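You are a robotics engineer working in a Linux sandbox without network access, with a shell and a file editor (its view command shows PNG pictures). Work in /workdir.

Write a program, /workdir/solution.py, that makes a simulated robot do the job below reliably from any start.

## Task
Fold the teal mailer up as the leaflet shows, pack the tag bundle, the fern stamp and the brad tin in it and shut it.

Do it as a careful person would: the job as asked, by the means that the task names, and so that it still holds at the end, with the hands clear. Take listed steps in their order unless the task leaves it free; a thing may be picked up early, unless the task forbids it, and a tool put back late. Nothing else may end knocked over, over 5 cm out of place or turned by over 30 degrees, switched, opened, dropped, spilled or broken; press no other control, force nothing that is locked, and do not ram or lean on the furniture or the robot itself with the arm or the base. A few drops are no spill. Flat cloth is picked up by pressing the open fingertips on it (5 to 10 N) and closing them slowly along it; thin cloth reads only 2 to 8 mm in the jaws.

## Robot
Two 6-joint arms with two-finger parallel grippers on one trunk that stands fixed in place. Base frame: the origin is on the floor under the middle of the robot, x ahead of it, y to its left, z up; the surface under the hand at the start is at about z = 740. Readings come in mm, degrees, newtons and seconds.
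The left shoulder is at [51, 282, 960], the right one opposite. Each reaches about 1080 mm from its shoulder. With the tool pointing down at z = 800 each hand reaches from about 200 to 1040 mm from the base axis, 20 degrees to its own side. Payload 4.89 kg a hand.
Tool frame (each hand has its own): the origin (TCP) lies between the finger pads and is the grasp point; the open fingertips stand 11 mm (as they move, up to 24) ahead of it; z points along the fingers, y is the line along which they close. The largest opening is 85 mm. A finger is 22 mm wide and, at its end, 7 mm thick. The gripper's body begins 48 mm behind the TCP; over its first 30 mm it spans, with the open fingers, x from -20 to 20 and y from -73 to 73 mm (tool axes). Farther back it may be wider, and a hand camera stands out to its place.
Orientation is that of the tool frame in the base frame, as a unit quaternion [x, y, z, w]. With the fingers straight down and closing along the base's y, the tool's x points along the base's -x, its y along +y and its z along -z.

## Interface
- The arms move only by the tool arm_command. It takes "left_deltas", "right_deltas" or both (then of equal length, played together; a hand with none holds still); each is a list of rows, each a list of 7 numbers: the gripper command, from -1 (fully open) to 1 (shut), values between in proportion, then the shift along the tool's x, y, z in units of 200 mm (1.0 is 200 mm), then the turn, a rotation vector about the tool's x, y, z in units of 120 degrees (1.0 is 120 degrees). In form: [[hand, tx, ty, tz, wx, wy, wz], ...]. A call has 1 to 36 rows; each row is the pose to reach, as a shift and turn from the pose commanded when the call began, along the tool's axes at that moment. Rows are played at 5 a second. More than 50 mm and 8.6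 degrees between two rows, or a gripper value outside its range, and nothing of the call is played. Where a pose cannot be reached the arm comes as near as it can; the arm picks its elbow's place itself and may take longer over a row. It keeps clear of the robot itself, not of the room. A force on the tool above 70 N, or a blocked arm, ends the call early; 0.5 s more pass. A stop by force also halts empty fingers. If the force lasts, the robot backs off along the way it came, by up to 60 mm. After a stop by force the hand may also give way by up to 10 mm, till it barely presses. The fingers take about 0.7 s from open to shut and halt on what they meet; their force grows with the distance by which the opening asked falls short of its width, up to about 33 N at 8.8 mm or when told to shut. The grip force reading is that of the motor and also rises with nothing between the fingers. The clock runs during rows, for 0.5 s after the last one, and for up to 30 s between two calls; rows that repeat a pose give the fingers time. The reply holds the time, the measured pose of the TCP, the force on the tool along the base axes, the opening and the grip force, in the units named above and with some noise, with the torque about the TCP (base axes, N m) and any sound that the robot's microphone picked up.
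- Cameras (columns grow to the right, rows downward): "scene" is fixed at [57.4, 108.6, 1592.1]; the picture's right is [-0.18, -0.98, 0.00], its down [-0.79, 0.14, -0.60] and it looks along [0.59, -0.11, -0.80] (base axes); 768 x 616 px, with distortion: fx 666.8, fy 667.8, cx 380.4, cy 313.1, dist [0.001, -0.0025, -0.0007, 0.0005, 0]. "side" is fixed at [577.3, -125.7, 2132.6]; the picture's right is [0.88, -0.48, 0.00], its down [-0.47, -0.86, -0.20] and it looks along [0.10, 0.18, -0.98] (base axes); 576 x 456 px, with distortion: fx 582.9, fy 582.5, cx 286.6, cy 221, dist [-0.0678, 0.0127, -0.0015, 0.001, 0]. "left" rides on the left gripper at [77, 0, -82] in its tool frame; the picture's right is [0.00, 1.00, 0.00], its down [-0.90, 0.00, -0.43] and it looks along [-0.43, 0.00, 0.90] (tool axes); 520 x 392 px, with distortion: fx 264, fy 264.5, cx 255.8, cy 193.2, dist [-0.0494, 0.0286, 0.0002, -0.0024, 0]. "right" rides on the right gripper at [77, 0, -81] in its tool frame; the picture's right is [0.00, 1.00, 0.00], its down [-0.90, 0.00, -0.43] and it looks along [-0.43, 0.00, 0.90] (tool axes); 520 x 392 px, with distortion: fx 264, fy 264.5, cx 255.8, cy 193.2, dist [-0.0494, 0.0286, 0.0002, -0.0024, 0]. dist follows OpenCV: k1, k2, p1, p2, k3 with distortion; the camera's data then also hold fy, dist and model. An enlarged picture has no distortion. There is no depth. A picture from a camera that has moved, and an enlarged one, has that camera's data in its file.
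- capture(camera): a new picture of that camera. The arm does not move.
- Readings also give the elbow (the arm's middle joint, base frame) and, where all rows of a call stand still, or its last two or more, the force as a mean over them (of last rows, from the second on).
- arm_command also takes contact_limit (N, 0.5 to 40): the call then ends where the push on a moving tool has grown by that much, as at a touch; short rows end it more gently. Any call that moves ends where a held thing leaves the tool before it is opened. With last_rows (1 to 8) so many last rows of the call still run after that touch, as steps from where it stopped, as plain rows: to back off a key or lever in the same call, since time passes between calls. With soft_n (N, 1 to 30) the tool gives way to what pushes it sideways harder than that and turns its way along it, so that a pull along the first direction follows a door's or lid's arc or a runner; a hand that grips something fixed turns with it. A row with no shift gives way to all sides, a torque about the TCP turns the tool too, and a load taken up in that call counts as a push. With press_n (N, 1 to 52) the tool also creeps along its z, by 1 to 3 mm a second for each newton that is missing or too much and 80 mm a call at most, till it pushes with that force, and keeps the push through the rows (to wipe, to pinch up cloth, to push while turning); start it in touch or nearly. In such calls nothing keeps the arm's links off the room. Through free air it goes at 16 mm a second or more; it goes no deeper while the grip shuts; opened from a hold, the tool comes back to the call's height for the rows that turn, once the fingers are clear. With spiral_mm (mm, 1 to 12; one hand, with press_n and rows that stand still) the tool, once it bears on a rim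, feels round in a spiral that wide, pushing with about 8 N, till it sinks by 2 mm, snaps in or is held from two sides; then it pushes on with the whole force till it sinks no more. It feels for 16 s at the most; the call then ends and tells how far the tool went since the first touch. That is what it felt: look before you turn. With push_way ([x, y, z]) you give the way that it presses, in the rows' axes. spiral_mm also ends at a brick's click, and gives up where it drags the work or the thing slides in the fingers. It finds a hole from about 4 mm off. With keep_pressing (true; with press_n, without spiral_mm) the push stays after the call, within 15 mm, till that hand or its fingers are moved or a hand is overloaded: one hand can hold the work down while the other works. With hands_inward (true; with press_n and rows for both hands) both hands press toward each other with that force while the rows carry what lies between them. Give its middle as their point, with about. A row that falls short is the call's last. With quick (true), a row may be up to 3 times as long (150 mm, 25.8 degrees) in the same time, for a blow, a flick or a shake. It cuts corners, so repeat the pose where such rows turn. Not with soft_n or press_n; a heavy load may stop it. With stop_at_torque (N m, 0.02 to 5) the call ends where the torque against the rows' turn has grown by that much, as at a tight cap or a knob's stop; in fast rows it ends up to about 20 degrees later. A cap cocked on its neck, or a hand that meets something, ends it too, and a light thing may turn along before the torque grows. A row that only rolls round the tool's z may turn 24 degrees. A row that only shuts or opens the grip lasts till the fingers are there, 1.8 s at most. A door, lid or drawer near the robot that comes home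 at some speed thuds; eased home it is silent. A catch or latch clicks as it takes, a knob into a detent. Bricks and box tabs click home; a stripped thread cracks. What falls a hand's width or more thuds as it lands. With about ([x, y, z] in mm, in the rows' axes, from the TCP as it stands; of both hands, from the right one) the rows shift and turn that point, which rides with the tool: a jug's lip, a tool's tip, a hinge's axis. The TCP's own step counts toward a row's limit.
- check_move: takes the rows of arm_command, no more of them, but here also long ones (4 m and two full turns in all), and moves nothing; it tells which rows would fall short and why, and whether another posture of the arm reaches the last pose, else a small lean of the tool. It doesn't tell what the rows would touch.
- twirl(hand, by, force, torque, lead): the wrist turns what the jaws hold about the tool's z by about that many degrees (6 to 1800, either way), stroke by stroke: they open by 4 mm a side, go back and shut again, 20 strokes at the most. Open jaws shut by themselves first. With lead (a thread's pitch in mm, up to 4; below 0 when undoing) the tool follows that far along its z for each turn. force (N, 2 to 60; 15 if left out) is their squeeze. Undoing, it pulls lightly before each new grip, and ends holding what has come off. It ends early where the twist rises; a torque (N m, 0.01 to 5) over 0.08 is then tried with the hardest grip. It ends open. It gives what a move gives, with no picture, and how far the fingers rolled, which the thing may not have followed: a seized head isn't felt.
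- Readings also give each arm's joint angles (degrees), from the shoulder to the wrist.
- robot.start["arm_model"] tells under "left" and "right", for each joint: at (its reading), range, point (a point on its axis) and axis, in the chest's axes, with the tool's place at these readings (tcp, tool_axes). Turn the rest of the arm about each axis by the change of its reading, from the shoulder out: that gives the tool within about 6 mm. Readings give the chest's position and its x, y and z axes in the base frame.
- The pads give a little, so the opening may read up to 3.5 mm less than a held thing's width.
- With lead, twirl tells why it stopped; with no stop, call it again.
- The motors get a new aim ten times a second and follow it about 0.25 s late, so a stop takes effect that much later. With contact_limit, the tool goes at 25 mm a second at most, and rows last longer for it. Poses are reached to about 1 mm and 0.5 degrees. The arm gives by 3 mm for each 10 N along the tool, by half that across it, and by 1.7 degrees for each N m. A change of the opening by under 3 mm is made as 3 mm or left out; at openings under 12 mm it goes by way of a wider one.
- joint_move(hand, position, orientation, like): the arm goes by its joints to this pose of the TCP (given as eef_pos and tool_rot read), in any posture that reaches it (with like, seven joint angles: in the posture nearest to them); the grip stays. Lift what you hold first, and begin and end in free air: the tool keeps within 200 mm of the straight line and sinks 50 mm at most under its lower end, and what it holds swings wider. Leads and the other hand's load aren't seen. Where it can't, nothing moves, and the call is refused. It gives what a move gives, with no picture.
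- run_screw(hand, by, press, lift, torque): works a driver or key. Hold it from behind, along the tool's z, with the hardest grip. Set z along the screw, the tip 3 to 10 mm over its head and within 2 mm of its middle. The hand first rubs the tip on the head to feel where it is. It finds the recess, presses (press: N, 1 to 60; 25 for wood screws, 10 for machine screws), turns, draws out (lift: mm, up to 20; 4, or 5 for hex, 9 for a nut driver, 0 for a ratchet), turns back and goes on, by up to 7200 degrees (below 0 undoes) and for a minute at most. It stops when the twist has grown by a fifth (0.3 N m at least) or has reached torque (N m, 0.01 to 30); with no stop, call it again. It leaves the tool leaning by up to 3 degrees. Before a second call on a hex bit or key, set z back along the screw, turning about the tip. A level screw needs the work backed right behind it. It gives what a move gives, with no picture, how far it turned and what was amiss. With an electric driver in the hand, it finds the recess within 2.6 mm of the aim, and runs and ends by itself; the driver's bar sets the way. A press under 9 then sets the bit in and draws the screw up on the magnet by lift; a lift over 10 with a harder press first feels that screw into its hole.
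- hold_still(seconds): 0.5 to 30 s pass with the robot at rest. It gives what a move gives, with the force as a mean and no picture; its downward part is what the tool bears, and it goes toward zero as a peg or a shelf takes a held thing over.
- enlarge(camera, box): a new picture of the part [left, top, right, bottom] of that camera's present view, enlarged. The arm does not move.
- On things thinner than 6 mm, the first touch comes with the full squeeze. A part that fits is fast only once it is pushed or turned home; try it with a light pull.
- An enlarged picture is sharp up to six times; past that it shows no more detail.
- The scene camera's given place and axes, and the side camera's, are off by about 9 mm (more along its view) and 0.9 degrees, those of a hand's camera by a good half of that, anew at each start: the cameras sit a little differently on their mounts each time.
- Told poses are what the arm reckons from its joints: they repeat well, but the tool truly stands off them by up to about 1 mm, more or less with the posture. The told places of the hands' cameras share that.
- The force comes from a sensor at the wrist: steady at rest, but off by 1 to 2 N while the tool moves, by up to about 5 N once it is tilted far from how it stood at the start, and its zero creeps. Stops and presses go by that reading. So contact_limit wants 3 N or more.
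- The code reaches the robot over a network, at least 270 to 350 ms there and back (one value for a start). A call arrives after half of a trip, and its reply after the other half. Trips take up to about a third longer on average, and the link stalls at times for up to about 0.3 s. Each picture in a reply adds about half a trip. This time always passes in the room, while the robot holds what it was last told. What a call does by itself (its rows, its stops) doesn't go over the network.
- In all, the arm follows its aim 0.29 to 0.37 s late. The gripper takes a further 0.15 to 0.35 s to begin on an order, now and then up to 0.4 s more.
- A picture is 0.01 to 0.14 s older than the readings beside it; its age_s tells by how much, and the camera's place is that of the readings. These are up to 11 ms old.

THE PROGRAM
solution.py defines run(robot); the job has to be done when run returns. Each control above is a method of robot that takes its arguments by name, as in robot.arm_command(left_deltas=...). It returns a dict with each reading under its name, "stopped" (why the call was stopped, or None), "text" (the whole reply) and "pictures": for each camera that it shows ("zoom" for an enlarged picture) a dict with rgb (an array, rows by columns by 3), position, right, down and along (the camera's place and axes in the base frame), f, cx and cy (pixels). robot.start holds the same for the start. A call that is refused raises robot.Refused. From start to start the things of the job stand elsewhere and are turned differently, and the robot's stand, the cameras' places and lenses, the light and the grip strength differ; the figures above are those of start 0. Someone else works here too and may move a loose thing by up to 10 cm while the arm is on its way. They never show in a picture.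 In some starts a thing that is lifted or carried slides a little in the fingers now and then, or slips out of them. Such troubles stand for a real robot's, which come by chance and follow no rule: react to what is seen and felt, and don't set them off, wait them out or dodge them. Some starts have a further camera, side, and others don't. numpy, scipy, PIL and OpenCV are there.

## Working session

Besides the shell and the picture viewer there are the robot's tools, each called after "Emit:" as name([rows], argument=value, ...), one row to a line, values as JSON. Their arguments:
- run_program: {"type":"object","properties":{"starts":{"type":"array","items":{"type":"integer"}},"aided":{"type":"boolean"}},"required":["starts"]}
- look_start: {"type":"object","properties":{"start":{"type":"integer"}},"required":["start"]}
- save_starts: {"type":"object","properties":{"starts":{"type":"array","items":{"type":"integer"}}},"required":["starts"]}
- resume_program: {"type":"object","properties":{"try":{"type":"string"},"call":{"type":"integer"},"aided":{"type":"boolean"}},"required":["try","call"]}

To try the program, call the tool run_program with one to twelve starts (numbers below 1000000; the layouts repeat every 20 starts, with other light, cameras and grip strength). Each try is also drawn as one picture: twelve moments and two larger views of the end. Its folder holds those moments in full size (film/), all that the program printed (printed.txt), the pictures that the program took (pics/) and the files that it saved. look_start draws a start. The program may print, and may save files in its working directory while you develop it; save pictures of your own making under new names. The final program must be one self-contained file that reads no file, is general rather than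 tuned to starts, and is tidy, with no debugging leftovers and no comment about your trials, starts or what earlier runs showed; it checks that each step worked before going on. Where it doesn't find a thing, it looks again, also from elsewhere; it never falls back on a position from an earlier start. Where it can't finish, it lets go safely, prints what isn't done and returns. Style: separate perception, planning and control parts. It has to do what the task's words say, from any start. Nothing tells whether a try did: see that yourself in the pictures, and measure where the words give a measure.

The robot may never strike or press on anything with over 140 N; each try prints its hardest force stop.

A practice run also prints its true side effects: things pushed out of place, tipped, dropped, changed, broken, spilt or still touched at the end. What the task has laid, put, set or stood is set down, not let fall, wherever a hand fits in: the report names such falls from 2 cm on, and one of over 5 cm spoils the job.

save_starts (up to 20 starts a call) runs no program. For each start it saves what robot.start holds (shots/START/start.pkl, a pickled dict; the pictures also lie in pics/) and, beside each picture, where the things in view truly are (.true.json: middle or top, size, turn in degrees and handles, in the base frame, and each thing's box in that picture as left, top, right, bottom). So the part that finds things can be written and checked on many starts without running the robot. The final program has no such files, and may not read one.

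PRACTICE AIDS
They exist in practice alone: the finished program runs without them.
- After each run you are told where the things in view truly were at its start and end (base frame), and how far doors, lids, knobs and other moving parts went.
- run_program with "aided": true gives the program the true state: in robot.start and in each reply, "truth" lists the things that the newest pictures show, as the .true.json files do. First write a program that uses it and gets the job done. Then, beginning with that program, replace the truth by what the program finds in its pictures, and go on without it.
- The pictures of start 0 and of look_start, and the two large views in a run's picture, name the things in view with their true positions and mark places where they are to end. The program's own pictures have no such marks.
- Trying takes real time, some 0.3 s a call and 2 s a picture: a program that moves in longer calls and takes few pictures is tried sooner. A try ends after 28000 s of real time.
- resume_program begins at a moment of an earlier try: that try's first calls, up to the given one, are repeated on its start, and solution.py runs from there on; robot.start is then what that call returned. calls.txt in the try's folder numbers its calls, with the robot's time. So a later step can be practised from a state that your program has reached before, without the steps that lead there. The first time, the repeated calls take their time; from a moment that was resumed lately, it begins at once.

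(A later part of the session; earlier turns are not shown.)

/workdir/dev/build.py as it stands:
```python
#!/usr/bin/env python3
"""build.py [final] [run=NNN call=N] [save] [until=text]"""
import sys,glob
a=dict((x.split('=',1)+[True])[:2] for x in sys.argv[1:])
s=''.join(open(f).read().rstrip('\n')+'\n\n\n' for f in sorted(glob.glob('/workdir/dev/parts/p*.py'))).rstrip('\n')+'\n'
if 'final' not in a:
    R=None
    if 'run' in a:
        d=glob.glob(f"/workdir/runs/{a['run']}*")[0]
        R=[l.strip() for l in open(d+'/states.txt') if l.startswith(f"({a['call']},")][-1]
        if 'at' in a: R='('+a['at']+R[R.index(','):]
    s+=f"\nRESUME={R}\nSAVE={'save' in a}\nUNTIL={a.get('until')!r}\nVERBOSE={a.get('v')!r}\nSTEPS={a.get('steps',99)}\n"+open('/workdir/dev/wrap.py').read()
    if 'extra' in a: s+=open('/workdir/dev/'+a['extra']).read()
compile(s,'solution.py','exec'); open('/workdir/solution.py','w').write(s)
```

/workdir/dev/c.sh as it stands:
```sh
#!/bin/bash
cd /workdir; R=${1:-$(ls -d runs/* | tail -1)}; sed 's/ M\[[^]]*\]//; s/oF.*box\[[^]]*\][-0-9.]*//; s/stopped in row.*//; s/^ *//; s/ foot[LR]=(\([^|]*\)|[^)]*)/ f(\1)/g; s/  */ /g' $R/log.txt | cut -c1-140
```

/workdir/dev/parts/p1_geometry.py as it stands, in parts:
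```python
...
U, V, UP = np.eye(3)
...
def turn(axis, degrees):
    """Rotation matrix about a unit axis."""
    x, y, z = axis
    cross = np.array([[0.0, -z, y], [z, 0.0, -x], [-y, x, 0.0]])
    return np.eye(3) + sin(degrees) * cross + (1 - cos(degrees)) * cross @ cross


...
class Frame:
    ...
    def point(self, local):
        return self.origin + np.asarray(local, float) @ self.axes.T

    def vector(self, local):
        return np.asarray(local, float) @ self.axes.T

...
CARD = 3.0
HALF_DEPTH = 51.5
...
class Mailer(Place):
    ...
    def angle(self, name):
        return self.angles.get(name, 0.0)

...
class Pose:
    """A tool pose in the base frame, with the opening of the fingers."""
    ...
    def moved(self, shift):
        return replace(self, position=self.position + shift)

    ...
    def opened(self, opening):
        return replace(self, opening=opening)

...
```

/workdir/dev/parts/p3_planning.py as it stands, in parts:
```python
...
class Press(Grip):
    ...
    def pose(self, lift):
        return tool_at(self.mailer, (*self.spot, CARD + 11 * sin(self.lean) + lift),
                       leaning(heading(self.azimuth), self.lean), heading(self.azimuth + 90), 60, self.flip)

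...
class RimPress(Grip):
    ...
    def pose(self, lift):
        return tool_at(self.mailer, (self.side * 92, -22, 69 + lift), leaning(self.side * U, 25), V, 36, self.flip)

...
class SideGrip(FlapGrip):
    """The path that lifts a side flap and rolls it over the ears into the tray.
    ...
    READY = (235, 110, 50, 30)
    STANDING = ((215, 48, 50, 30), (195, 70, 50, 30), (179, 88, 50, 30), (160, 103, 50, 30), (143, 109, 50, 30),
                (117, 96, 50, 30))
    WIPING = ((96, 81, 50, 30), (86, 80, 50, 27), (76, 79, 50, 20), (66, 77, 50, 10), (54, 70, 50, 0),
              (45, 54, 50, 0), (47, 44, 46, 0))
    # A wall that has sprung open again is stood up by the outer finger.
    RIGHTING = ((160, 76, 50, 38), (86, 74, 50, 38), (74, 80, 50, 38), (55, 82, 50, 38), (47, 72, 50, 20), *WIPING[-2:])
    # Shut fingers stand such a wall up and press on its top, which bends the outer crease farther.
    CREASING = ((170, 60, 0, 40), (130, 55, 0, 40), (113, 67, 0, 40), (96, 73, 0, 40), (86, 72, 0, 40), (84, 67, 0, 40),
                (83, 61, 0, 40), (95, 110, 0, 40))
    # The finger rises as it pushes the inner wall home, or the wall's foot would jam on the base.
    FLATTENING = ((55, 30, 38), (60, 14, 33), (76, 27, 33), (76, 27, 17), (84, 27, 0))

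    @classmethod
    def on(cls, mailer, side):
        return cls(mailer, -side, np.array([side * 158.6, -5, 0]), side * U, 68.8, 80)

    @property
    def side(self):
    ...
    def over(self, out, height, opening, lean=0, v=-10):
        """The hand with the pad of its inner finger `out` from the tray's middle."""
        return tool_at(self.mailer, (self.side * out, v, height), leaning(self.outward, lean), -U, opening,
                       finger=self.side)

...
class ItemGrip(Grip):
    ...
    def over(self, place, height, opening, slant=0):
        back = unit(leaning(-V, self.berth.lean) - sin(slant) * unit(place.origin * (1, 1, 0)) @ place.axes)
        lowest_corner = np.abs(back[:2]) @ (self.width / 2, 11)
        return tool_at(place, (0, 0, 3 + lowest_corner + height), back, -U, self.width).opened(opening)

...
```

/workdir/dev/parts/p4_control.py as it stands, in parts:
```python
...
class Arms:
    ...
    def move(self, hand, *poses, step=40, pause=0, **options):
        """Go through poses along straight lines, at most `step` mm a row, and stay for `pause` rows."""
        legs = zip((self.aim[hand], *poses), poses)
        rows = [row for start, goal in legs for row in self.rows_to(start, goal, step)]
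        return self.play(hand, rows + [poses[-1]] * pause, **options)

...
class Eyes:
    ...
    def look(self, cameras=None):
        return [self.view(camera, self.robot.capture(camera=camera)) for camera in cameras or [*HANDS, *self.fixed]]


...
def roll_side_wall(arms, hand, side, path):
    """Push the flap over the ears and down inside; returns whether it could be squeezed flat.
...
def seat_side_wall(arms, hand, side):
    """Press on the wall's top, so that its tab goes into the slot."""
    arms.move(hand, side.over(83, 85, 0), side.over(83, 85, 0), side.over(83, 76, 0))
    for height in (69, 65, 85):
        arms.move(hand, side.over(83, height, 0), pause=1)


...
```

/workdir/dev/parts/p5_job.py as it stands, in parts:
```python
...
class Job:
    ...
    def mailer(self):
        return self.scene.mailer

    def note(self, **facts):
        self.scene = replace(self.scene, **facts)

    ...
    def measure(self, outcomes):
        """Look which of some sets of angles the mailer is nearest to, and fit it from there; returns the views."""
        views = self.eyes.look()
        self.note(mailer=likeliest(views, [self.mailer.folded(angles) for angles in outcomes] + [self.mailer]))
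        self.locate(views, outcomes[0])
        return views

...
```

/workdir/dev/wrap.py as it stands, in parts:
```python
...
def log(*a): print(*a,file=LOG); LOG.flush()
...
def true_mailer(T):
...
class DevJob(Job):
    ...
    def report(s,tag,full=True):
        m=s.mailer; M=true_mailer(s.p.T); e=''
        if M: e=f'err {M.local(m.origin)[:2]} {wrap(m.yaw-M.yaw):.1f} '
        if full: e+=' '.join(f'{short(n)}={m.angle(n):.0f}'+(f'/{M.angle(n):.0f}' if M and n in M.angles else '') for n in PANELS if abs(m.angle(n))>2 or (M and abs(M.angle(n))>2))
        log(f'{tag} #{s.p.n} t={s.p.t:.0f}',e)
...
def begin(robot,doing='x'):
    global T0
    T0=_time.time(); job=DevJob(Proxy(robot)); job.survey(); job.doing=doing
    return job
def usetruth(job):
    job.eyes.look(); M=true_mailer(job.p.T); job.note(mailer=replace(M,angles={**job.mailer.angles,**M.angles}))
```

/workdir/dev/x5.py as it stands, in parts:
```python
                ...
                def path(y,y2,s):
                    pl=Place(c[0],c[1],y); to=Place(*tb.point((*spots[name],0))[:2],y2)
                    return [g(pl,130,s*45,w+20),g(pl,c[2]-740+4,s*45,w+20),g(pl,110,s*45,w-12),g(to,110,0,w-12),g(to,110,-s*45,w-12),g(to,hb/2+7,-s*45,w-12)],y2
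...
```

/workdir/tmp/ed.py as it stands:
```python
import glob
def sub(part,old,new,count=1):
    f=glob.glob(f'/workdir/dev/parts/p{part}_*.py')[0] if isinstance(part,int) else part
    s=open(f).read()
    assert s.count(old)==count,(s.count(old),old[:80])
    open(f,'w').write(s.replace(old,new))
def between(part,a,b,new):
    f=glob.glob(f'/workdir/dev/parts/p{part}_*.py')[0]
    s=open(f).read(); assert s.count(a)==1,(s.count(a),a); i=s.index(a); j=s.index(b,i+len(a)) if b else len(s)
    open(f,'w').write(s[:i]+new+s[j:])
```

```bash
cd /workdir; dev/c.sh | head -50
```

```text
.310 r [170.3 -10.3 59.5] o0.0 F[-3. 0.5 -0.9] F=89.0 B=92.0 L=-1.3 feL=87.1 beL=90.3 feR=87.1 oR=50.1 tR=32.8 iR=71.3
.311 r [129.9 -10. 55. ] o0.0 F[-2.2 0.2 -1. ] wR=-1.5 oR=57.4
.312 r [113.5 -10.5 67.3] o0.0 F[-2.4 0.6 -1.2] oR=71.7
.313 r [96.5 -9.8 73.8] o0.0 F[-0.1 0. -1.4] feR=88.8 wR=-2.8 oR=83.6 iR=68.0
.314 r [ 87.5 -10.2 73.3] o0.0 F[ 3.3 -1. 0.5] feR=90.0 oR=90.4 iR=66.6
.315 r [86.6 -9.8 72. ] o0.0 F[ 4.5 -3. 9. ] tR=41.3 iR=59.0
.316 r [86. -9.3 71.4] o0.0 F[ 7.5 -4.7 23.6] tR=49.2 iR=52.6
.317 r [ 95.7 -10.6 110.7] o0.0 F[-2.8 0.6 -1.5] tR=44.0 iR=59.3
.318 r [179.7 -10.7 60.5] o49.9 F[-3.3 -0.2 -1.2] tR=42.9
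.319 r [105.4 -10.5 58.5] o49.9 F[-2.9 0. -1.2] tR=41.2 iR=62.0
.320 r [ 94. -10.6 64.7] o49.9 F[-2.9 0.6 -1.1] 
.321 r [ 75. -10.2 66.5] o49.9 F[-2.9 -0.1 -1.3] tR=40.0
.322 r [ 70.6 -10.3 64. ] o49.9 F[-1.5 0.1 -0.9] iR=63.0
.323 r [ 69.6 -10.1 54.7] o49.9 F[-0.3 0.9 0.3] tR=38.7 iR=78.2
.324 r [ 69.7 -10.4 44.5] o46.0 F[-0.3 1. 0.7] oR=88.0 tR=39.9 iR=89.4
.325 r [73.8 -9.9 30.8] o37.9 F[-1.4 0.9 0.7] oR=89.4 tR=43.5 iR=102.9 f(47.5,19.5)
.326 r [ 76. -10.2 14.9] o33.1 F[-1.3 0.9 0.4] tR=47.7 iR=110.8 f(59.3,12.6)
.327 r [ 91.9 -10.2 27.4] o33.6 F[-2.8 1. -1.4] oR=90.4 iR=124.5 f(73.5,8.5)
.328 r [ 84.2 -10.3 27.1] o17.6 F[-2. 1.4 -0.2] tR=48.7 iR=123.0 f(73.6,8.4)
.329 r [ 85.1 -10.7 27. ] o9.2 F[ 2.3 -0.4 0.1] tR=57.3 iR=122.1 f(81.7,6.9)
.330 r [ 85.1 -10.5 26.7] o9.2 F[ 5.7 -4.1 17.9] wR=-1.8 tR=58.9 iR=120.7 f(81.8,6.7)
.331 r [ 84.6 -10.1 20.1] o30.0 F[-2. 0.6 -0.4] oR=89.5 tR=53.3 iR=113.3 f(67.6,9.3)
.332 r [ 85.4 -10.2 85.9] o30.0 F[-0.6 1.1 -0.8] feR=87.1 oR=53.7 tR=32.8 iR=74.7
.333 r [ 83.2 -10.4 76.5] o0.0 F[-0.8 0.6 0.2] oR=38.4 tR=34.7 iR=84.8
.334 r [ 83. -10.1 71. ] o0.0 F[-0.7 0.2 4.3] oR=36.5 tR=36.1 iR=88.3
.335 r [ 82.8 -10. 70.7] o0.0 F[-0.1 -2.9 12.7] feR=88.0
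.336 r [ 82.8 -10.3 85.4] o0.0 F[-0.4 0.5 -0.5] feR=87.1 oR=41.9 tR=34.0 iR=76.4
end #336 t=848 err [ 0.4 -0.2] -0.5 F=89/89 B=92/92 feL=87/87 beL=90/90 feR=88/87 beR=89 oR=0/42 tR=33/34 iR=71/76
```

```bash
cd /workdir; cat > dev/x8.py <<'E'

def turned(m,pose,degrees):
    rotation=turn(m.vector(U),degrees); hinge=m.point((0,HALF_DEPTH,CARD/2))
    return Pose(hinge+rotation@(pose.position-hinge),rotation@pose.axes,pose.opening)
def run(robot):
    job=begin(robot,'wall'); usetruth(job); arms=job.arms; hand='right'
    arms.aim['left']=arms.aim['left'].opened(0)
    for _ in range(4):
        job.measure([{"back": angle} for angle in (88, 92, 84, 80, 76, 72)])
        b=job.mailer.angle('back')
        if 85<b<90: break
        arms.move('left',turned(job.mailer,arms.aim['left'],87.5-b),pause=3)
    side=SideGrip.on(job.mailer,1)
    for w in side.CREASING: arms.move(hand, side.over(*w), step=8, pause=1)
    if roll_side_wall(arms, hand, side, side.RIGHTING): seat_side_wall(arms, hand, side)
    job.report('end')
E
python3 dev/build.py run=084_start118 call=206 at=305 v=wall extra=x8.py
```

```text
(no output)
```

Emit:
resume_program(try="087_start118", call=305, aided=true)

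```text
start 118: the program ran to its end; ended at 859 s after 41 calls; force stops 0; side effects: swap box left back ear is still touched; swap box right inner is still touched; picture: runs/090_start118/film.png
truly, at the start (base frame, mm): teal mailer middle [414.0, 156.0, 741.0], turned -40.0 degrees; tag bundle middle [813.0, -110.0, 748.0], turned -41.0 degrees; teal mailer inside top [416.0, 159.0, 743.0], turned -40.0 degrees; fern stamp middle [630.0, -90.0, 748.0], turned 35.0 degrees; brad tin middle [676.0, -146.0, 748.0], turned -135.0 degrees; teal mailer lid middle [523.0, 285.0, 741.0], turned to -0.0 degrees (shut 90.0, open 0.0); teal mailer right lid wing middle [600.0, 219.0, 741.0], turned to 0.0 degrees (shut 90.0, open 0.0); teal mailer back wall middle [469.0, 221.0, 741.0], turned to -0.0 degrees (shut 90.0, open 0.0); teal mailer tuck flap middle [574.0, 345.0, 741.0], turned to -0.0 degrees (shut 90.0, open 0.0); teal mailer right back ear middle [550.0, 150.0, 741.0], turned to 0.0 degrees (shut 90.0, open 0.0); teal mailer left lid wing middle [445.0, 350.0, 741.0], turned to 0.0 degrees (shut 90.0, open 0.0); notched top rail middle [930.0, -442.0, 752.0], turned 45.0 degrees; teal mailer left back ear middle [386.0, 289.0, 741.0], turned to 0.0 degrees (shut 90.0, open 0.0); notched top rail middle [969.0, -403.0, 752.0], turned 45.0 degrees; teal mailer right outer wall middle [507.0, 77.0, 741.0], turned to -0.0 degrees (shut 90.0, open 0.0); yellow fence card middle [1020.0, -352.0, 803.0], turned -45.0 degrees
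truly, at the end (base frame, mm): teal mailer middle [469.0, 161.0, 742.0], turned -68.0 degrees; tag bundle middle [813.0, -110.0, 748.0], turned -41.0 degrees; teal mailer inside top [472.0, 162.0, 743.0], turned -68.0 degrees; fern stamp middle [630.0, -90.0, 748.0], turned 35.0 degrees; brad tin middle [676.0, -146.0, 748.0], turned -135.0 degrees; teal mailer left back ear middle [462.0, 251.0, 773.0], turned to 88.4 degrees (shut 90.0, open 0.0); teal mailer left outer wall middle [422.0, 274.0, 742.0], turned to 0.4 degrees (shut 90.0, open 0.0); teal mailer left front ear middle [408.0, 229.0, 774.0], turned to 87.0 degrees (shut 90.0, open 0.0); teal mailer right inner wall middle [512.0, 56.0, 806.0], turned to 77.2 degrees (shut 90.0, open 0.0); teal mailer right lid wing middle [555.0, 87.0, 858.0], turned to -1.4 degrees (shut 90.0, open 0.0); teal mailer right front ear middle [474.0, 70.0, 774.0], turned to 86.9 degrees (shut 90.0, open 0.0); teal mailer left wall top middle [408.0, 308.0, 742.0], turned to -0.0 degrees (shut 90.0, open 0.0); teal mailer right wall top middle [522.0, 30.0, 787.0], turned to 34.4 degrees (shut 90.0, open 0.0); teal mailer right back ear middle [527.0, 93.0, 773.0], turned to 88.9 degrees (shut 90.0, open 0.0); teal mailer back wall middle [516.0, 180.0, 775.0], turned to 90.5 degrees (shut 90.0, open 0.0); teal mailer right outer wall middle [512.0, 55.0, 763.0], turned to 39.2 degrees (shut 90.0, open 0.0)
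truly, parts that move: teal mailer lid turns from 90 (shut) to 0 (open) degrees: -0 at the start, -1.3 to -0 on the way, -1.3 at the end; teal mailer right lid wing turns from 90 (shut) to 0 (open) degrees: 0 at the start, -1.5 to 0 on the way, -1.4 at the end; teal mailer back wall turns from 90 (shut) to 0 (open) degrees: -0 at the start, -0 to 92 on the way, 90.5 at the end; teal mailer tuck flap turns from 90 (shut) to 0 (open) degrees: -0 at the start, -0 to -0 on the way, -0 at the end; teal mailer right back ear turns from 90 (shut) to 0 (open) degrees: 0 at the start, 0 to 90.2 on the way, 88.9 at the end; teal mailer left lid wing turns from 90 (shut) to 0 (open) degrees: 0 at the start, 0 to 0.1 on the way, 0.1 at the end; teal mailer left back ear turns from 90 (shut) to 0 (open) degrees: 0 at the start, 0 to 90.7 on the way, 88.4 at the end; teal mailer right outer wall turns from 90 (shut) to 0 (open) degrees: -0 at the start, -0 to 90.4 on the way, 39.2 at the end
```

```bash
cd /workdir; dev/c.sh | head -50
```

```text
back 92.1/92.0 #313 t=794 err [2.9 0.1] 1.0 
.314 l [-87.6 28.3 7.6] o2.9 F[ 1.1 -3.5 17.2] F=89.0 B=88.7 L=-1.3 feL=87.1 beL=90.2 tR=32.8 iR=71.3
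back 89.2/88.9 #318 t=800 err [3. 1.3] 0.7 
.319 r [170.2 -10.4 60.2] o0.0 F[-2.6 0.4 -1. ] feR=87.1 oR=50.1
.320 r [130.1 -10.3 54.9] o0.0 F[-2.5 0.3 -0.6] beR=89.0 wR=-1.5 oR=54.6
.321 r [113.3 -10.5 66.9] o0.0 F[-2.5 0.8 -1.6] oR=69.4
.322 r [ 96.3 -10.6 73.1] o0.0 F[-1.7 0.6 -1.3] feR=88.6 oR=81.1
.323 r [ 86.3 -10.4 72.7] o0.0 F[-2.2 0.2 0.1] B=89.7 oR=89.3
.324 r [85.1 -9.9 70.9] o0.0 F[-0.1 -1.1 8.3] feR=90.0 beR=90.0 oR=90.4 tR=42.9
.325 r [85.3 -9.6 70.1] o0.0 F[ 1.6 -3.2 19.6] tR=48.6
.326 r [ 95. -10.4 110.3] o0.0 F[-3.2 0.3 -1.4] feR=87.1 oR=51.6 tR=32.6
.327 r [179.8 -10.5 60.7] o49.9 F[-3. 0.3 -1.5] 
.328 r [105.4 -10.3 59.2] o49.9 F[-2.8 0. -0.7] beR=89.0 oR=59.9 iR=73.9
.329 r [ 94.1 -10.7 64.1] o49.9 F[-2.3 0.2 -1.3] iR=71.4
.330 r [ 75. -10.4 66.8] o49.9 F[-2.1 0.1 -0.7] feR=88.5 oR=80.2
.331 r [ 71. -10.1 63.2] o49.9 F[-1.1 0.4 -1.2] oR=81.3
.332 r [69.8 -9.8 54.9] o49.9 F[ 0.4 1.7 -0.1] oR=82.9 tR=37.4 iR=83.4
.333 r [ 70.2 -10.1 44.7] o45.1 F[-0.7 0.9 1. ] oR=84.7 tR=40.7 iR=91.7
.334 r [ 73.8 -10.1 30.5] o38.4 F[-0.9 0.5 0.6] oR=87.7 tR=45.6 iR=103.7 f(50.6,18.7)
.335 r [76.2 -9.9 14.7] o32.9 F[-1.4 0.9 0.7] feR=89.4 oR=89.2 tR=49.7 iR=112.0 f(62.6,11.3)
.336 r [ 91.4 -10.2 27.1] o33.1 F[-4.4 1.9 -2. ] beR=90.2 oR=90.4 iR=124.0 f(76.6,7.8)
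.337 r [ 84.4 -10.1 27.3] o17.2 F[-1.6 1.2 -0.8] beL=89.0 tR=52.9 iR=120.8 f(75.5,7.7)
.338 r [ 84.2 -10.4 27. ] o9.2 F[-1.2 0.7 -0.5] tR=57.9 f(81.7,6.8)
.339 r [ 84.2 -10.4 26.7] o9.2 F[ 1. -5.3 18.3] tR=59.2 f(81.8,6.7)
.340 r [ 84.8 -10.6 20.3] o30.0 F[-2. 0.8 -0.7] tR=52.8 iR=115.3 f(69.3,8.9)
.341 r [ 84. -10.5 85.7] o30.0 F[-0.5 0.5 -0.5] B=90.7 feR=87.1 beR=88.9 oR=54.4 tR=32.8 iR=74.5
#342 STOP 
.342 r [82.8 -9.8 76.4] o0.0 F[-0.9 0.2 0.4] oR=36.1 tR=35.4 iR=84.4
.343 r [82.8 -9.8 76.5] o0.0 F[-0.7 0.4 0.5] 
.344 r [82.8 -9.3 70.4] o0.0 F[-1. 0.5 3. ] oR=34.0 tR=36.4 iR=89.0
.345 r [82.7 -9.4 70. ] o0.0 F[-0.1 -1.8 11.1] 
.346 r [83.3 -9.7 84.6] o0.0 F[-0.8 0.6 -0.6] oR=39.2 tR=34.4 iR=77.3
end #346 t=858 err [ 1.8 -1.1] -0.7 F=89/89 B=89/90 feL=87/87 beL=90/88 feR=88/87 beR=89/89 oR=0/39 tR=33/34 iR=71/77
```

```bash
cd /workdir; python3 - <<'E'
import sys; sys.path.insert(0,'tmp')
from ed import *
sub(3,'''    CREASING = ((170, 60, 0, 40), (130, 55, 0, 40), (113, 67, 0, 40), (96, 73, 0, 40), (86, 72, 0, 40), (84, 67, 0, 40),
                (83, 61, 0, 40), (95, 110, 0, 40))
''','''    CREASING = ((170, 60, 0, 40), (130, 55, 0, 40), (113, 67, 0, 40), (96, 73, 0, 40), (83, 72, 0, 40), (82, 70, 0, 20),
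                (81, 68, 0, 0), (81, 61, 0, 0), (95, 110, 0, 10))
''')
E
python3 dev/build.py run=084_start118 call=206 at=305 v=wall extra=x8.py
```

```text
(no output)
```

Emit:
resume_program(try="087_start118", call=305, aided=true)

```text
start 118: the program ran to its end; ended at 857 s after 41 calls; force stops 0; side effects: swap box left back ear is still touched; picture: runs/091_start118/film.png
truly, at the start (base frame, mm): teal mailer middle [414.0, 156.0, 741.0], turned -40.0 degrees; tag bundle middle [813.0, -110.0, 748.0], turned -41.0 degrees; teal mailer inside top [416.0, 159.0, 743.0], turned -40.0 degrees; fern stamp middle [630.0, -90.0, 748.0], turned 35.0 degrees; brad tin middle [676.0, -146.0, 748.0], turned -135.0 degrees; teal mailer lid middle [523.0, 285.0, 741.0], turned to -0.0 degrees (shut 90.0, open 0.0); teal mailer right lid wing middle [600.0, 219.0, 741.0], turned to 0.0 degrees (shut 90.0, open 0.0); teal mailer back wall middle [469.0, 221.0, 741.0], turned to -0.0 degrees (shut 90.0, open 0.0); teal mailer tuck flap middle [574.0, 345.0, 741.0], turned to -0.0 degrees (shut 90.0, open 0.0); teal mailer right back ear middle [550.0, 150.0, 741.0], turned to 0.0 degrees (shut 90.0, open 0.0); teal mailer left lid wing middle [445.0, 350.0, 741.0], turned to 0.0 degrees (shut 90.0, open 0.0); notched top rail middle [930.0, -442.0, 752.0], turned 45.0 degrees; teal mailer left back ear middle [386.0, 289.0, 741.0], turned to 0.0 degrees (shut 90.0, open 0.0); notched top rail middle [969.0, -403.0, 752.0], turned 45.0 degrees; teal mailer right outer wall middle [507.0, 77.0, 741.0], turned to -0.0 degrees (shut 90.0, open 0.0); yellow fence card middle [1020.0, -352.0, 803.0], turned -45.0 degrees
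truly, at the end (base frame, mm): teal mailer middle [467.0, 161.0, 742.0], turned -68.0 degrees; tag bundle middle [813.0, -110.0, 748.0], turned -41.0 degrees; teal mailer inside top [471.0, 163.0, 743.0], turned -68.0 degrees; fern stamp middle [630.0, -90.0, 748.0], turned 35.0 degrees; brad tin middle [676.0, -146.0, 748.0], turned -135.0 degrees; teal mailer left back ear middle [462.0, 251.0, 773.0], turned to 89.1 degrees (shut 90.0, open 0.0); teal mailer right inner wall middle [503.0, 71.0, 807.0], turned to 71.4 degrees (shut 90.0, open 0.0); teal mailer left front ear middle [408.0, 230.0, 774.0], turned to 87.0 degrees (shut 90.0, open 0.0); teal mailer left outer wall middle [422.0, 274.0, 742.0], turned to 0.5 degrees (shut 90.0, open 0.0); teal mailer right lid wing middle [553.0, 86.0, 858.0], turned to -1.4 degrees (shut 90.0, open 0.0); teal mailer right wall top middle [515.0, 41.0, 798.0], turned to 47.2 degrees (shut 90.0, open 0.0); teal mailer right front ear middle [472.0, 70.0, 774.0], turned to 87.1 degrees (shut 90.0, open 0.0); teal mailer left wall top middle [408.0, 309.0, 742.0], turned to -0.0 degrees (shut 90.0, open 0.0); teal mailer right outer wall middle [508.0, 60.0, 768.0], turned to 51.3 degrees (shut 90.0, open 0.0); teal mailer right back ear middle [525.0, 92.0, 774.0], turned to 88.7 degrees (shut 90.0, open 0.0); teal mailer back wall middle [515.0, 180.0, 775.0], turned to 90.6 degrees (shut 90.0, open 0.0)
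truly, parts that move: teal mailer lid turns from 90 (shut) to 0 (open) degrees: -0 at the start, -1.3 to -0 on the way, -1.3 at the end; teal mailer right lid wing turns from 90 (shut) to 0 (open) degrees: 0 at the start, -1.5 to 0 on the way, -1.4 at the end; teal mailer back wall turns from 90 (shut) to 0 (open) degrees: -0 at the start, -0 to 92 on the way, 90.6 at the end; teal mailer tuck flap turns from 90 (shut) to 0 (open) degrees: -0 at the start, -0 to -0 on the way, -0 at the end; teal mailer right back ear turns from 90 (shut) to 0 (open) degrees: 0 at the start, 0 to 90.5 on the way, 88.7 at the end; teal mailer left lid wing turns from 90 (shut) to 0 (open) degrees: 0 at the start, 0 to 0.1 on the way, 0.1 at the end; teal mailer left back ear turns from 90 (shut) to 0 (open) degrees: 0 at the start, 0 to 90.7 on the way, 89.1 at the end; teal mailer right outer wall turns from 90 (shut) to 0 (open) degrees: -0 at the start, -0 to 90.4 on the way, 51.3 at the end
```

```bash
cd /workdir; dev/c.sh | head -50
```

```text
back 92.1/92.0 #313 t=794 err [2.8 0.1] 1.0 
.314 l [-87.5 28.3 7.8] o2.9 F[ 1.2 -1.3 16.7] F=89.0 B=88.6 L=-1.3 feL=87.1 beL=90.2 tR=32.8 iR=71.3
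back 88.7/88.8 #318 t=800 err [2.7 0.1] 1.1 
.319 r [169.8 -10.3 60.1] o0.0 F[-3.6 -0.1 -1. ] feR=87.1 oR=50.1
.320 r [130.2 -10.3 55.1] o0.0 F[-2.4 0.4 -1.1] beR=89.0 wR=-1.5 oR=54.7
.321 r [113.1 -9.8 67.1] o0.0 F[-2.6 0. -1.4] oR=69.7
.322 r [ 96.2 -10.7 73.6] o0.0 F[-1.6 0.2 -1.2] feR=88.6 oR=81.4
.323 r [ 84.2 -11. 72.6] o0.0 F[ 1.7 -0.8 0.4] feR=90.2 beR=90.2 oR=90.4 tR=41.1
.324 r [ 83.8 -10.2 72.1] o0.0 F[ 4.8 -0.5 4.1] B=89.5 tR=51.7
.325 r [83.1 -9.6 72.1] o0.0 F[ 6.3 -1.5 8.2] tR=61.7
.326 r [81.8 -9.6 69.5] o0.0 F[ 5. -3.6 18.8] tR=91.6 f(61.2,6.0)
.327 r [ 94.8 -10. 110.3] o0.0 F[-1.2 0.7 -1.1] feR=87.1 oR=51.8 tR=47.2 iR=68.5
.328 r [179.7 -10.1 61.6] o49.9 F[-3. 0.5 -1. ] 
.329 r [105.9 -10.4 59.1] o49.9 F[-2.5 0.5 -1.1] beR=88.9
.330 r [ 93.5 -10.4 65.1] o49.9 F[-2.3 0.2 -1.2] oR=61.0
.331 r [ 74.6 -10.4 67. ] o49.9 F[-1.5 0.4 -1. ] feR=88.6 oR=80.8
.332 r [ 71.1 -10.3 63.6] o49.9 F[-1.1 0.4 -1.6] 
.333 r [70.1 -9.9 54.8] o49.9 F[0.5 0.4 0. ] oR=82.7 tR=48.5 iR=72.5
.334 r [ 70.2 -10.1 44.7] o45.1 F[-0.3 1.1 0.9] oR=84.6 tR=53.4 iR=78.7
.335 r [ 74. -10.5 30.8] o38.4 F[-1.4 0.8 0.6] oR=87.5 tR=59.3 iR=89.9 f(49.5,17.6)
.336 r [ 76.4 -10.3 14.6] o33.6 F[-1.2 1. 1.1] oR=88.7 tR=64.8 iR=97.1 f(61.9,10.0)
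.337 r [ 92.2 -10. 27.1] o33.6 F[-1.9 0.6 -1.5] feR=89.5 oR=89.8 tR=66.1 iR=110.2 f(77.7,6.2)
.338 r [ 83.8 -10.1 27.5] o16.8 F[-1.1 1.2 -0.6] tR=68.5 iR=106.7 f(76.3,6.0)
.339 r [ 83.5 -10. 27.1] o9.2 F[-1.3 1.9 -0.4] tR=69.9 iR=110.2 f(81.8,5.6)
.340 r [83.9 -9.8 26.6] o9.6 F[ 0.7 -2. 14.6] B=90.4 f(81.8,5.5)
.341 r [ 84.8 -10.3 20.3] o30.4 F[-1.5 0.5 -0.3] tR=67.6 iR=101.1 f(69.1,7.4)
.342 r [ 85.2 -10.3 85.7] o30.4 F[-0.9 0.6 -0.6] beL=89.2 feR=87.1 oR=51.8 tR=45.5 iR=70.9
.343 r [ 83.2 -10.3 76.7] o0.0 F[-0.3 0.4 0. ] 
.344 r [ 83.3 -10.9 70.3] o0.0 F[-0.1 0.2 1.4] tR=47.3 iR=71.9
.345 r [ 83.3 -10.5 69.7] o0.0 F[ 0.2 -3.6 10.3] 
.346 r [ 83.3 -10.8 84.8] o0.0 F[-0.4 0.3 -0.9] 
end #346 t=857 err [ 2. -1.2] 0.1 F=89/89 B=89/91 feL=87/87 beL=90/89 feR=88/87 beR=89/89 oR=0/51 tR=33/47 iR=71/71
```

```bash
cd /workdir; cat > dev/x9.py <<'E'

def run(robot):
    job=begin(robot,'wall'); arms=job.arms; hand='right'
    job.eyes.look(); M=true_mailer(job.p.T); job.note(mailer=replace(M,angles={**job.mailer.angles,**M.angles}))
    arms.aim['left']=arms.aim['left'].opened(0); arms.aim[hand]=a=arms.aim[hand].opened(0)
    side=SideGrip.on(job.mailer,1)
    for d in (8,12,16,20,23):
        arms.move(hand,a.moved(-d*UP),step=3,pause=2); log(arms.reply['right_grasp_force'])
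    arms.move(hand, side.over(70, 20, 30), pause=2)
    arms.move(hand, side.over(70, 85, 30))
    job.report('end')
E
python3 dev/build.py run=084_start118 call=206 at=339 v=wall extra=x9.py
```

```text
(no output)
```

Emit:
resume_program(try="091_start118", call=339, aided=true)

```text
start 118: the program ran to its end; ended at 861 s after 11 calls; force stops 0; side effects: swap box left back ear is still touched; picture: runs/092_start118/film.png
truly, at the start (base frame, mm): teal mailer middle [414.0, 156.0, 741.0], turned -40.0 degrees; tag bundle middle [813.0, -110.0, 748.0], turned -41.0 degrees; teal mailer inside top [416.0, 159.0, 743.0], turned -40.0 degrees; fern stamp middle [630.0, -90.0, 748.0], turned 35.0 degrees; brad tin middle [676.0, -146.0, 748.0], turned -135.0 degrees; teal mailer lid middle [523.0, 285.0, 741.0], turned to -0.0 degrees (shut 90.0, open 0.0); teal mailer right lid wing middle [600.0, 219.0, 741.0], turned to 0.0 degrees (shut 90.0, open 0.0); teal mailer back wall middle [469.0, 221.0, 741.0], turned to -0.0 degrees (shut 90.0, open 0.0); teal mailer tuck flap middle [574.0, 345.0, 741.0], turned to -0.0 degrees (shut 90.0, open 0.0); teal mailer right back ear middle [550.0, 150.0, 741.0], turned to 0.0 degrees (shut 90.0, open 0.0); teal mailer left lid wing middle [445.0, 350.0, 741.0], turned to 0.0 degrees (shut 90.0, open 0.0); notched top rail middle [930.0, -442.0, 752.0], turned 45.0 degrees; teal mailer left back ear middle [386.0, 289.0, 741.0], turned to 0.0 degrees (shut 90.0, open 0.0); notched top rail middle [969.0, -403.0, 752.0], turned 45.0 degrees; teal mailer right outer wall middle [507.0, 77.0, 741.0], turned to -0.0 degrees (shut 90.0, open 0.0); yellow fence card middle [1020.0, -352.0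, 803.0], turned -45.0 degrees
truly, at the end (base frame, mm): teal mailer middle [466.0, 161.0, 742.0], turned -69.0 degrees; tag bundle middle [813.0, -110.0, 748.0], turned -41.0 degrees; teal mailer inside top [470.0, 163.0, 743.0], turned -69.0 degrees; fern stamp middle [630.0, -90.0, 748.0], turned 35.0 degrees; brad tin middle [676.0, -146.0, 748.0], turned -135.0 degrees; teal mailer left back ear middle [462.0, 251.0, 773.0], turned to 89.6 degrees (shut 90.0, open 0.0); teal mailer right wall top middle [497.0, 82.0, 809.0], turned to 86.2 degrees (shut 90.0, open 0.0); teal mailer left front ear middle [407.0, 231.0, 774.0], turned to 87.0 degrees (shut 90.0, open 0.0); teal mailer left outer wall middle [422.0, 275.0, 742.0], turned to 0.4 degrees (shut 90.0, open 0.0); teal mailer right lid wing middle [551.0, 86.0, 858.0], turned to -1.4 degrees (shut 90.0, open 0.0); teal mailer right inner wall middle [496.0, 86.0, 776.0], turned to 93.2 degrees (shut 90.0, open 0.0); teal mailer right outer wall middle [499.0, 79.0, 775.0], turned to 89.6 degrees (shut 90.0, open 0.0); teal mailer right front ear middle [470.0, 72.0, 774.0], turned to 89.4 degrees (shut 90.0, open 0.0); teal mailer left wall top middle [408.0, 309.0, 742.0], turned to -0.0 degrees (shut 90.0, open 0.0); teal mailer back wall middle [514.0, 180.0, 775.0], turned to 90.7 degrees (shut 90.0, open 0.0); teal mailer left lid wing middle [477.0, 275.0, 858.0], turned to 0.0 degrees (shut 90.0, open 0.0)
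truly, parts that move: teal mailer lid turns from 90 (shut) to 0 (open) degrees: -0 at the start, -1.3 to -0 on the way, -1.3 at the end; teal mailer right lid wing turns from 90 (shut) to 0 (open) degrees: 0 at the start, -1.5 to 0 on the way, -1.4 at the end; teal mailer back wall turns from 90 (shut) to 0 (open) degrees: -0 at the start, -0 to 92 on the way, 90.7 at the end; teal mailer tuck flap turns from 90 (shut) to 0 (open) degrees: -0 at the start, -0 to -0 on the way, -0 at the end; teal mailer right back ear turns from 90 (shut) to 0 (open) degrees: 0 at the start, 0 to 0 on the way, 0 at the end; teal mailer left lid wing turns from 90 (shut) to 0 (open) degrees: 0 at the start, 0 to 0.1 on the way, 0 at the end; teal mailer left back ear turns from 90 (shut) to 0 (open) degrees: 0 at the start, 0 to 90.7 on the way, 89.6 at the end; teal mailer right outer wall turns from 90 (shut) to 0 (open) degrees: -0 at the start, -0 to 90.4 on the way, 89.6 at the end
```

```bash
cd /workdir; dev/c.sh | head -50
```

```text
.344 r [ 85.5 -10.1 26.5] o9.6 F[ 1.1 -2.6 15.7] B=90.5 feL=87.0 beL=89.7 feR=89.5 wR=-1.4 oR=90.0 tR=70.1 iR=110.0 f(81.8,5.5)
29.0
.345 r [85.5 -9.9 26.5] o9.6 F[ 2.1 -5. 24.6] f(81.8,5.5)
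28.7
.346 r [85.6 -9.9 26.3] o9.6 F[ 2.9 -7.5 33.1] tR=71.8 iR=108.3 f(81.8,5.4)
28.7
#347 heard: click
.347 r [85.6 -9.3 24.9] o9.6 F[ 3.6 -9.2 40. ] tR=82.2 iR=98.1 f(81.7,4.1)
29.2
.348 r [85.5 -9.1 22.5] o9.6 F[ 4.1 -7.4 41.6] F=88.8 tR=86.1 iR=94.3 f(81.8,3.7)
28.5
.349 r [ 85.5 -10. 20.3] o30.4 F[-0.5 0.6 -0.2] iR=93.2 f(80.6,3.7)
.350 r [ 85.2 -10.7 85.1] o30.4 F[-0.3 0.7 -0.8] 
end #350 t=860 err [ 0.3 -0.1] -0.0 F=88/89 B=90/91 feL=87/87 beL=90/90 feR=90/89 beR=89 oR=90/90 tR=70/86 iR=110/93
```

```bash
cd /workdir; python3 dev/build.py run=084_start118 call=206 at=338 v=wall extra=x9.py
```

```text
(no output)
```

Emit:
resume_program(try="090_start118", call=338, aided=true)

```text
start 118: the program ran to its end; ended at 858 s after 11 calls; force stops 0; side effects: swap box left back ear is still touched; picture: runs/093_start118/film.png
truly, at the start (base frame, mm): teal mailer middle [414.0, 156.0, 741.0], turned -40.0 degrees; tag bundle middle [813.0, -110.0, 748.0], turned -41.0 degrees; teal mailer inside top [416.0, 159.0, 743.0], turned -40.0 degrees; fern stamp middle [630.0, -90.0, 748.0], turned 35.0 degrees; brad tin middle [676.0, -146.0, 748.0], turned -135.0 degrees; teal mailer lid middle [523.0, 285.0, 741.0], turned to -0.0 degrees (shut 90.0, open 0.0); teal mailer right lid wing middle [600.0, 219.0, 741.0], turned to 0.0 degrees (shut 90.0, open 0.0); teal mailer back wall middle [469.0, 221.0, 741.0], turned to -0.0 degrees (shut 90.0, open 0.0); teal mailer tuck flap middle [574.0, 345.0, 741.0], turned to -0.0 degrees (shut 90.0, open 0.0); teal mailer right back ear middle [550.0, 150.0, 741.0], turned to 0.0 degrees (shut 90.0, open 0.0); teal mailer left lid wing middle [445.0, 350.0, 741.0], turned to 0.0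 degrees (shut 90.0, open 0.0); notched top rail middle [930.0, -442.0, 752.0], turned 45.0 degrees; teal mailer left back ear middle [386.0, 289.0, 741.0], turned to 0.0 degrees (shut 90.0, open 0.0); notched top rail middle [969.0, -403.0, 752.0], turned 45.0 degrees; teal mailer right outer wall middle [507.0, 77.0, 741.0], turned to -0.0 degrees (shut 90.0, open 0.0); yellow fence card middle [1020.0, -352.0, 803.0], turned -45.0 degrees
truly, at the end (base frame, mm): teal mailer middle [469.0, 161.0, 742.0], turned -67.0 degrees; tag bundle middle [813.0, -110.0, 748.0], turned -41.0 degrees; teal mailer inside top [472.0, 163.0, 743.0], turned -67.0 degrees; fern stamp middle [630.0, -90.0, 748.0], turned 35.0 degrees; brad tin middle [676.0, -146.0, 748.0], turned -135.0 degrees; teal mailer left back ear middle [462.0, 251.0, 773.0], turned to 88.3 degrees (shut 90.0, open 0.0); teal mailer right inner wall middle [507.0, 70.0, 811.0], turned to 73.0 degrees (shut 90.0, open 0.0); teal mailer left outer wall middle [422.0, 274.0, 742.0], turned to 0.4 degrees (shut 90.0, open 0.0); teal mailer left front ear middle [409.0, 229.0, 774.0], turned to 87.0 degrees (shut 90.0, open 0.0); teal mailer right lid wing middle [555.0, 87.0, 858.0], turned to -1.4 degrees (shut 90.0, open 0.0); teal mailer right wall top middle [518.0, 41.0, 798.0], turned to 37.2 degrees (shut 90.0, open 0.0); teal mailer right front ear middle [474.0, 70.0, 774.0], turned to 87.1 degrees (shut 90.0, open 0.0); teal mailer left wall top middle [408.0, 308.0, 742.0], turned to -0.0 degrees (shut 90.0, open 0.0); teal mailer right outer wall middle [510.0, 60.0, 768.0], turned to 51.7 degrees (shut 90.0, open 0.0); teal mailer back wall middle [516.0, 181.0, 775.0], turned to 90.8 degrees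 (shut 90.0, open 0.0); teal mailer left lid wing middle [477.0, 274.0, 858.0], turned to 0.0 degrees (shut 90.0, open 0.0)
truly, parts that move: teal mailer lid turns from 90 (shut) to 0 (open) degrees: -0 at the start, -1.3 to -0 on the way, -1.3 at the end; teal mailer right lid wing turns from 90 (shut) to 0 (open) degrees: 0 at the start, -1.5 to 0 on the way, -1.4 at the end; teal mailer back wall turns from 90 (shut) to 0 (open) degrees: -0 at the start, -0 to 92 on the way, 90.8 at the end; teal mailer tuck flap turns from 90 (shut) to 0 (open) degrees: -0 at the start, -0 to -0 on the way, -0 at the end; teal mailer right back ear turns from 90 (shut) to 0 (open) degrees: 0 at the start, 0 to 0 on the way, 0 at the end; teal mailer left lid wing turns from 90 (shut) to 0 (open) degrees: 0 at the start, 0 to 0.1 on the way, 0 at the end; teal mailer left back ear turns from 90 (shut) to 0 (open) degrees: 0 at the start, 0 to 90.7 on the way, 88.3 at the end; teal mailer right outer wall turns from 90 (shut) to 0 (open) degrees: -0 at the start, -0 to 90.4 on the way, 51.7 at the end
```

```bash
cd /workdir; dev/c.sh | head -50
```

```text
.343 r [ 85.3 -11.7 26.6] o9.2 F[ 1. -4.9 17.2] B=90.4 feL=87.0 beL=89.1 feR=89.9 wR=-1.4 oR=90.4 tR=59.4 iR=120.2 f(81.8,6.7)
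28.7
.344 r [ 85.3 -11.6 26.5] o9.2 F[ 1.7 -6.9 24.5] f(81.7,6.6)
28.7
.345 r [ 85.4 -11.2 26.1] o9.2 F[ 3.3 -9.3 34.6] tR=61.0 iR=118.7 f(81.8,6.5)
28.7
.346 r [ 85.5 -11.2 25.8] o9.2 F[ 3.5 -10.6 40.8] tR=63.8 iR=116.0 f(81.8,6.2)
29.1
.347 r [ 85.5 -10.1 22.7] o9.2 F[ 3.8 -8.3 41.2] F=88.9 tR=68.9 iR=111.1 f(81.7,5.7)
28.9
.348 r [ 84.9 -10. 20.2] o30.4 F[-1.5 1.1 0. ] oR=89.4 tR=57.1 iR=109.8 f(67.7,8.9)
.349 r [ 85.9 -10.4 84.7] o30.4 F[-0.7 0.5 -0.5] feR=87.1 oR=51.7 tR=37.2 iR=73.0
end #349 t=858 err [-0.2 -1.1] -0.4 F=88/89 B=90/91 feL=87/87 beL=89/88 feR=90/87 beR=89 oR=90/52 tR=58/37 iR=121/73
```

```bash
cd /workdir; ls; wc -l dev/parts/*; cat dev/build.py; cat tmp/ed.py
```

```text
dev
log.txt
pics
runs
shots
solution.py
start0
tmp
   503 dev/parts/p1_geometry.py
   380 dev/parts/p2_perception.py
   817 dev/parts/p3_planning.py
   310 dev/parts/p4_control.py
   335 dev/parts/p5_job.py
  2345 total
#!/usr/bin/env python3
"""build.py [final] [run=NNN call=N] [save] [until=text]"""
import sys,glob
a=dict((x.split('=',1)+[True])[:2] for x in sys.argv[1:])
s=''.join(open(f).read().rstrip('\n')+'\n\n\n' for f in sorted(glob.glob('/workdir/dev/parts/p*.py'))).rstrip('\n')+'\n'
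if 'final' not in a:
    R=None
    if 'run' in a:
        d=glob.glob(f"/workdir/runs/{a['run']}*")[0]
        R=[l.strip() for l in open(d+'/states.txt') if l.startswith(f"({a['call']},")][-1]
        if 'at' in a: R='('+a['at']+R[R.index(','):]
    s+=f"\nRESUME={R}\nSAVE={'save' in a}\nUNTIL={a.get('until')!r}\nVERBOSE={a.get('v')!r}\nSTEPS={a.get('steps',99)}\n"+open('/workdir/dev/wrap.py').read()
    if 'extra' in a: s+=open('/workdir/dev/'+a['extra']).read()
compile(s,'solution.py','exec'); open('/workdir/solution.py','w').write(s)
import glob
def sub(part,old,new,count=1):
    f=glob.glob(f'/workdir/dev/parts/p{part}_*.py')[0] if isinstance(part,int) else part
    s=open(f).read()
    assert s.count(old)==count,(s.count(old),old[:80])
    open(f,'w').write(s.replace(old,new))
def between(part,a,b,new):
    f=glob.glob(f'/workdir/dev/parts/p{part}_*.py')[0]
    s=open(f).read(); assert s.count(a)==1,(s.count(a),a); i=s.index(a); j=s.index(b,i+len(a)) if b else len(s)
    open(f,'w').write(s[:i]+new+s[j:])
```

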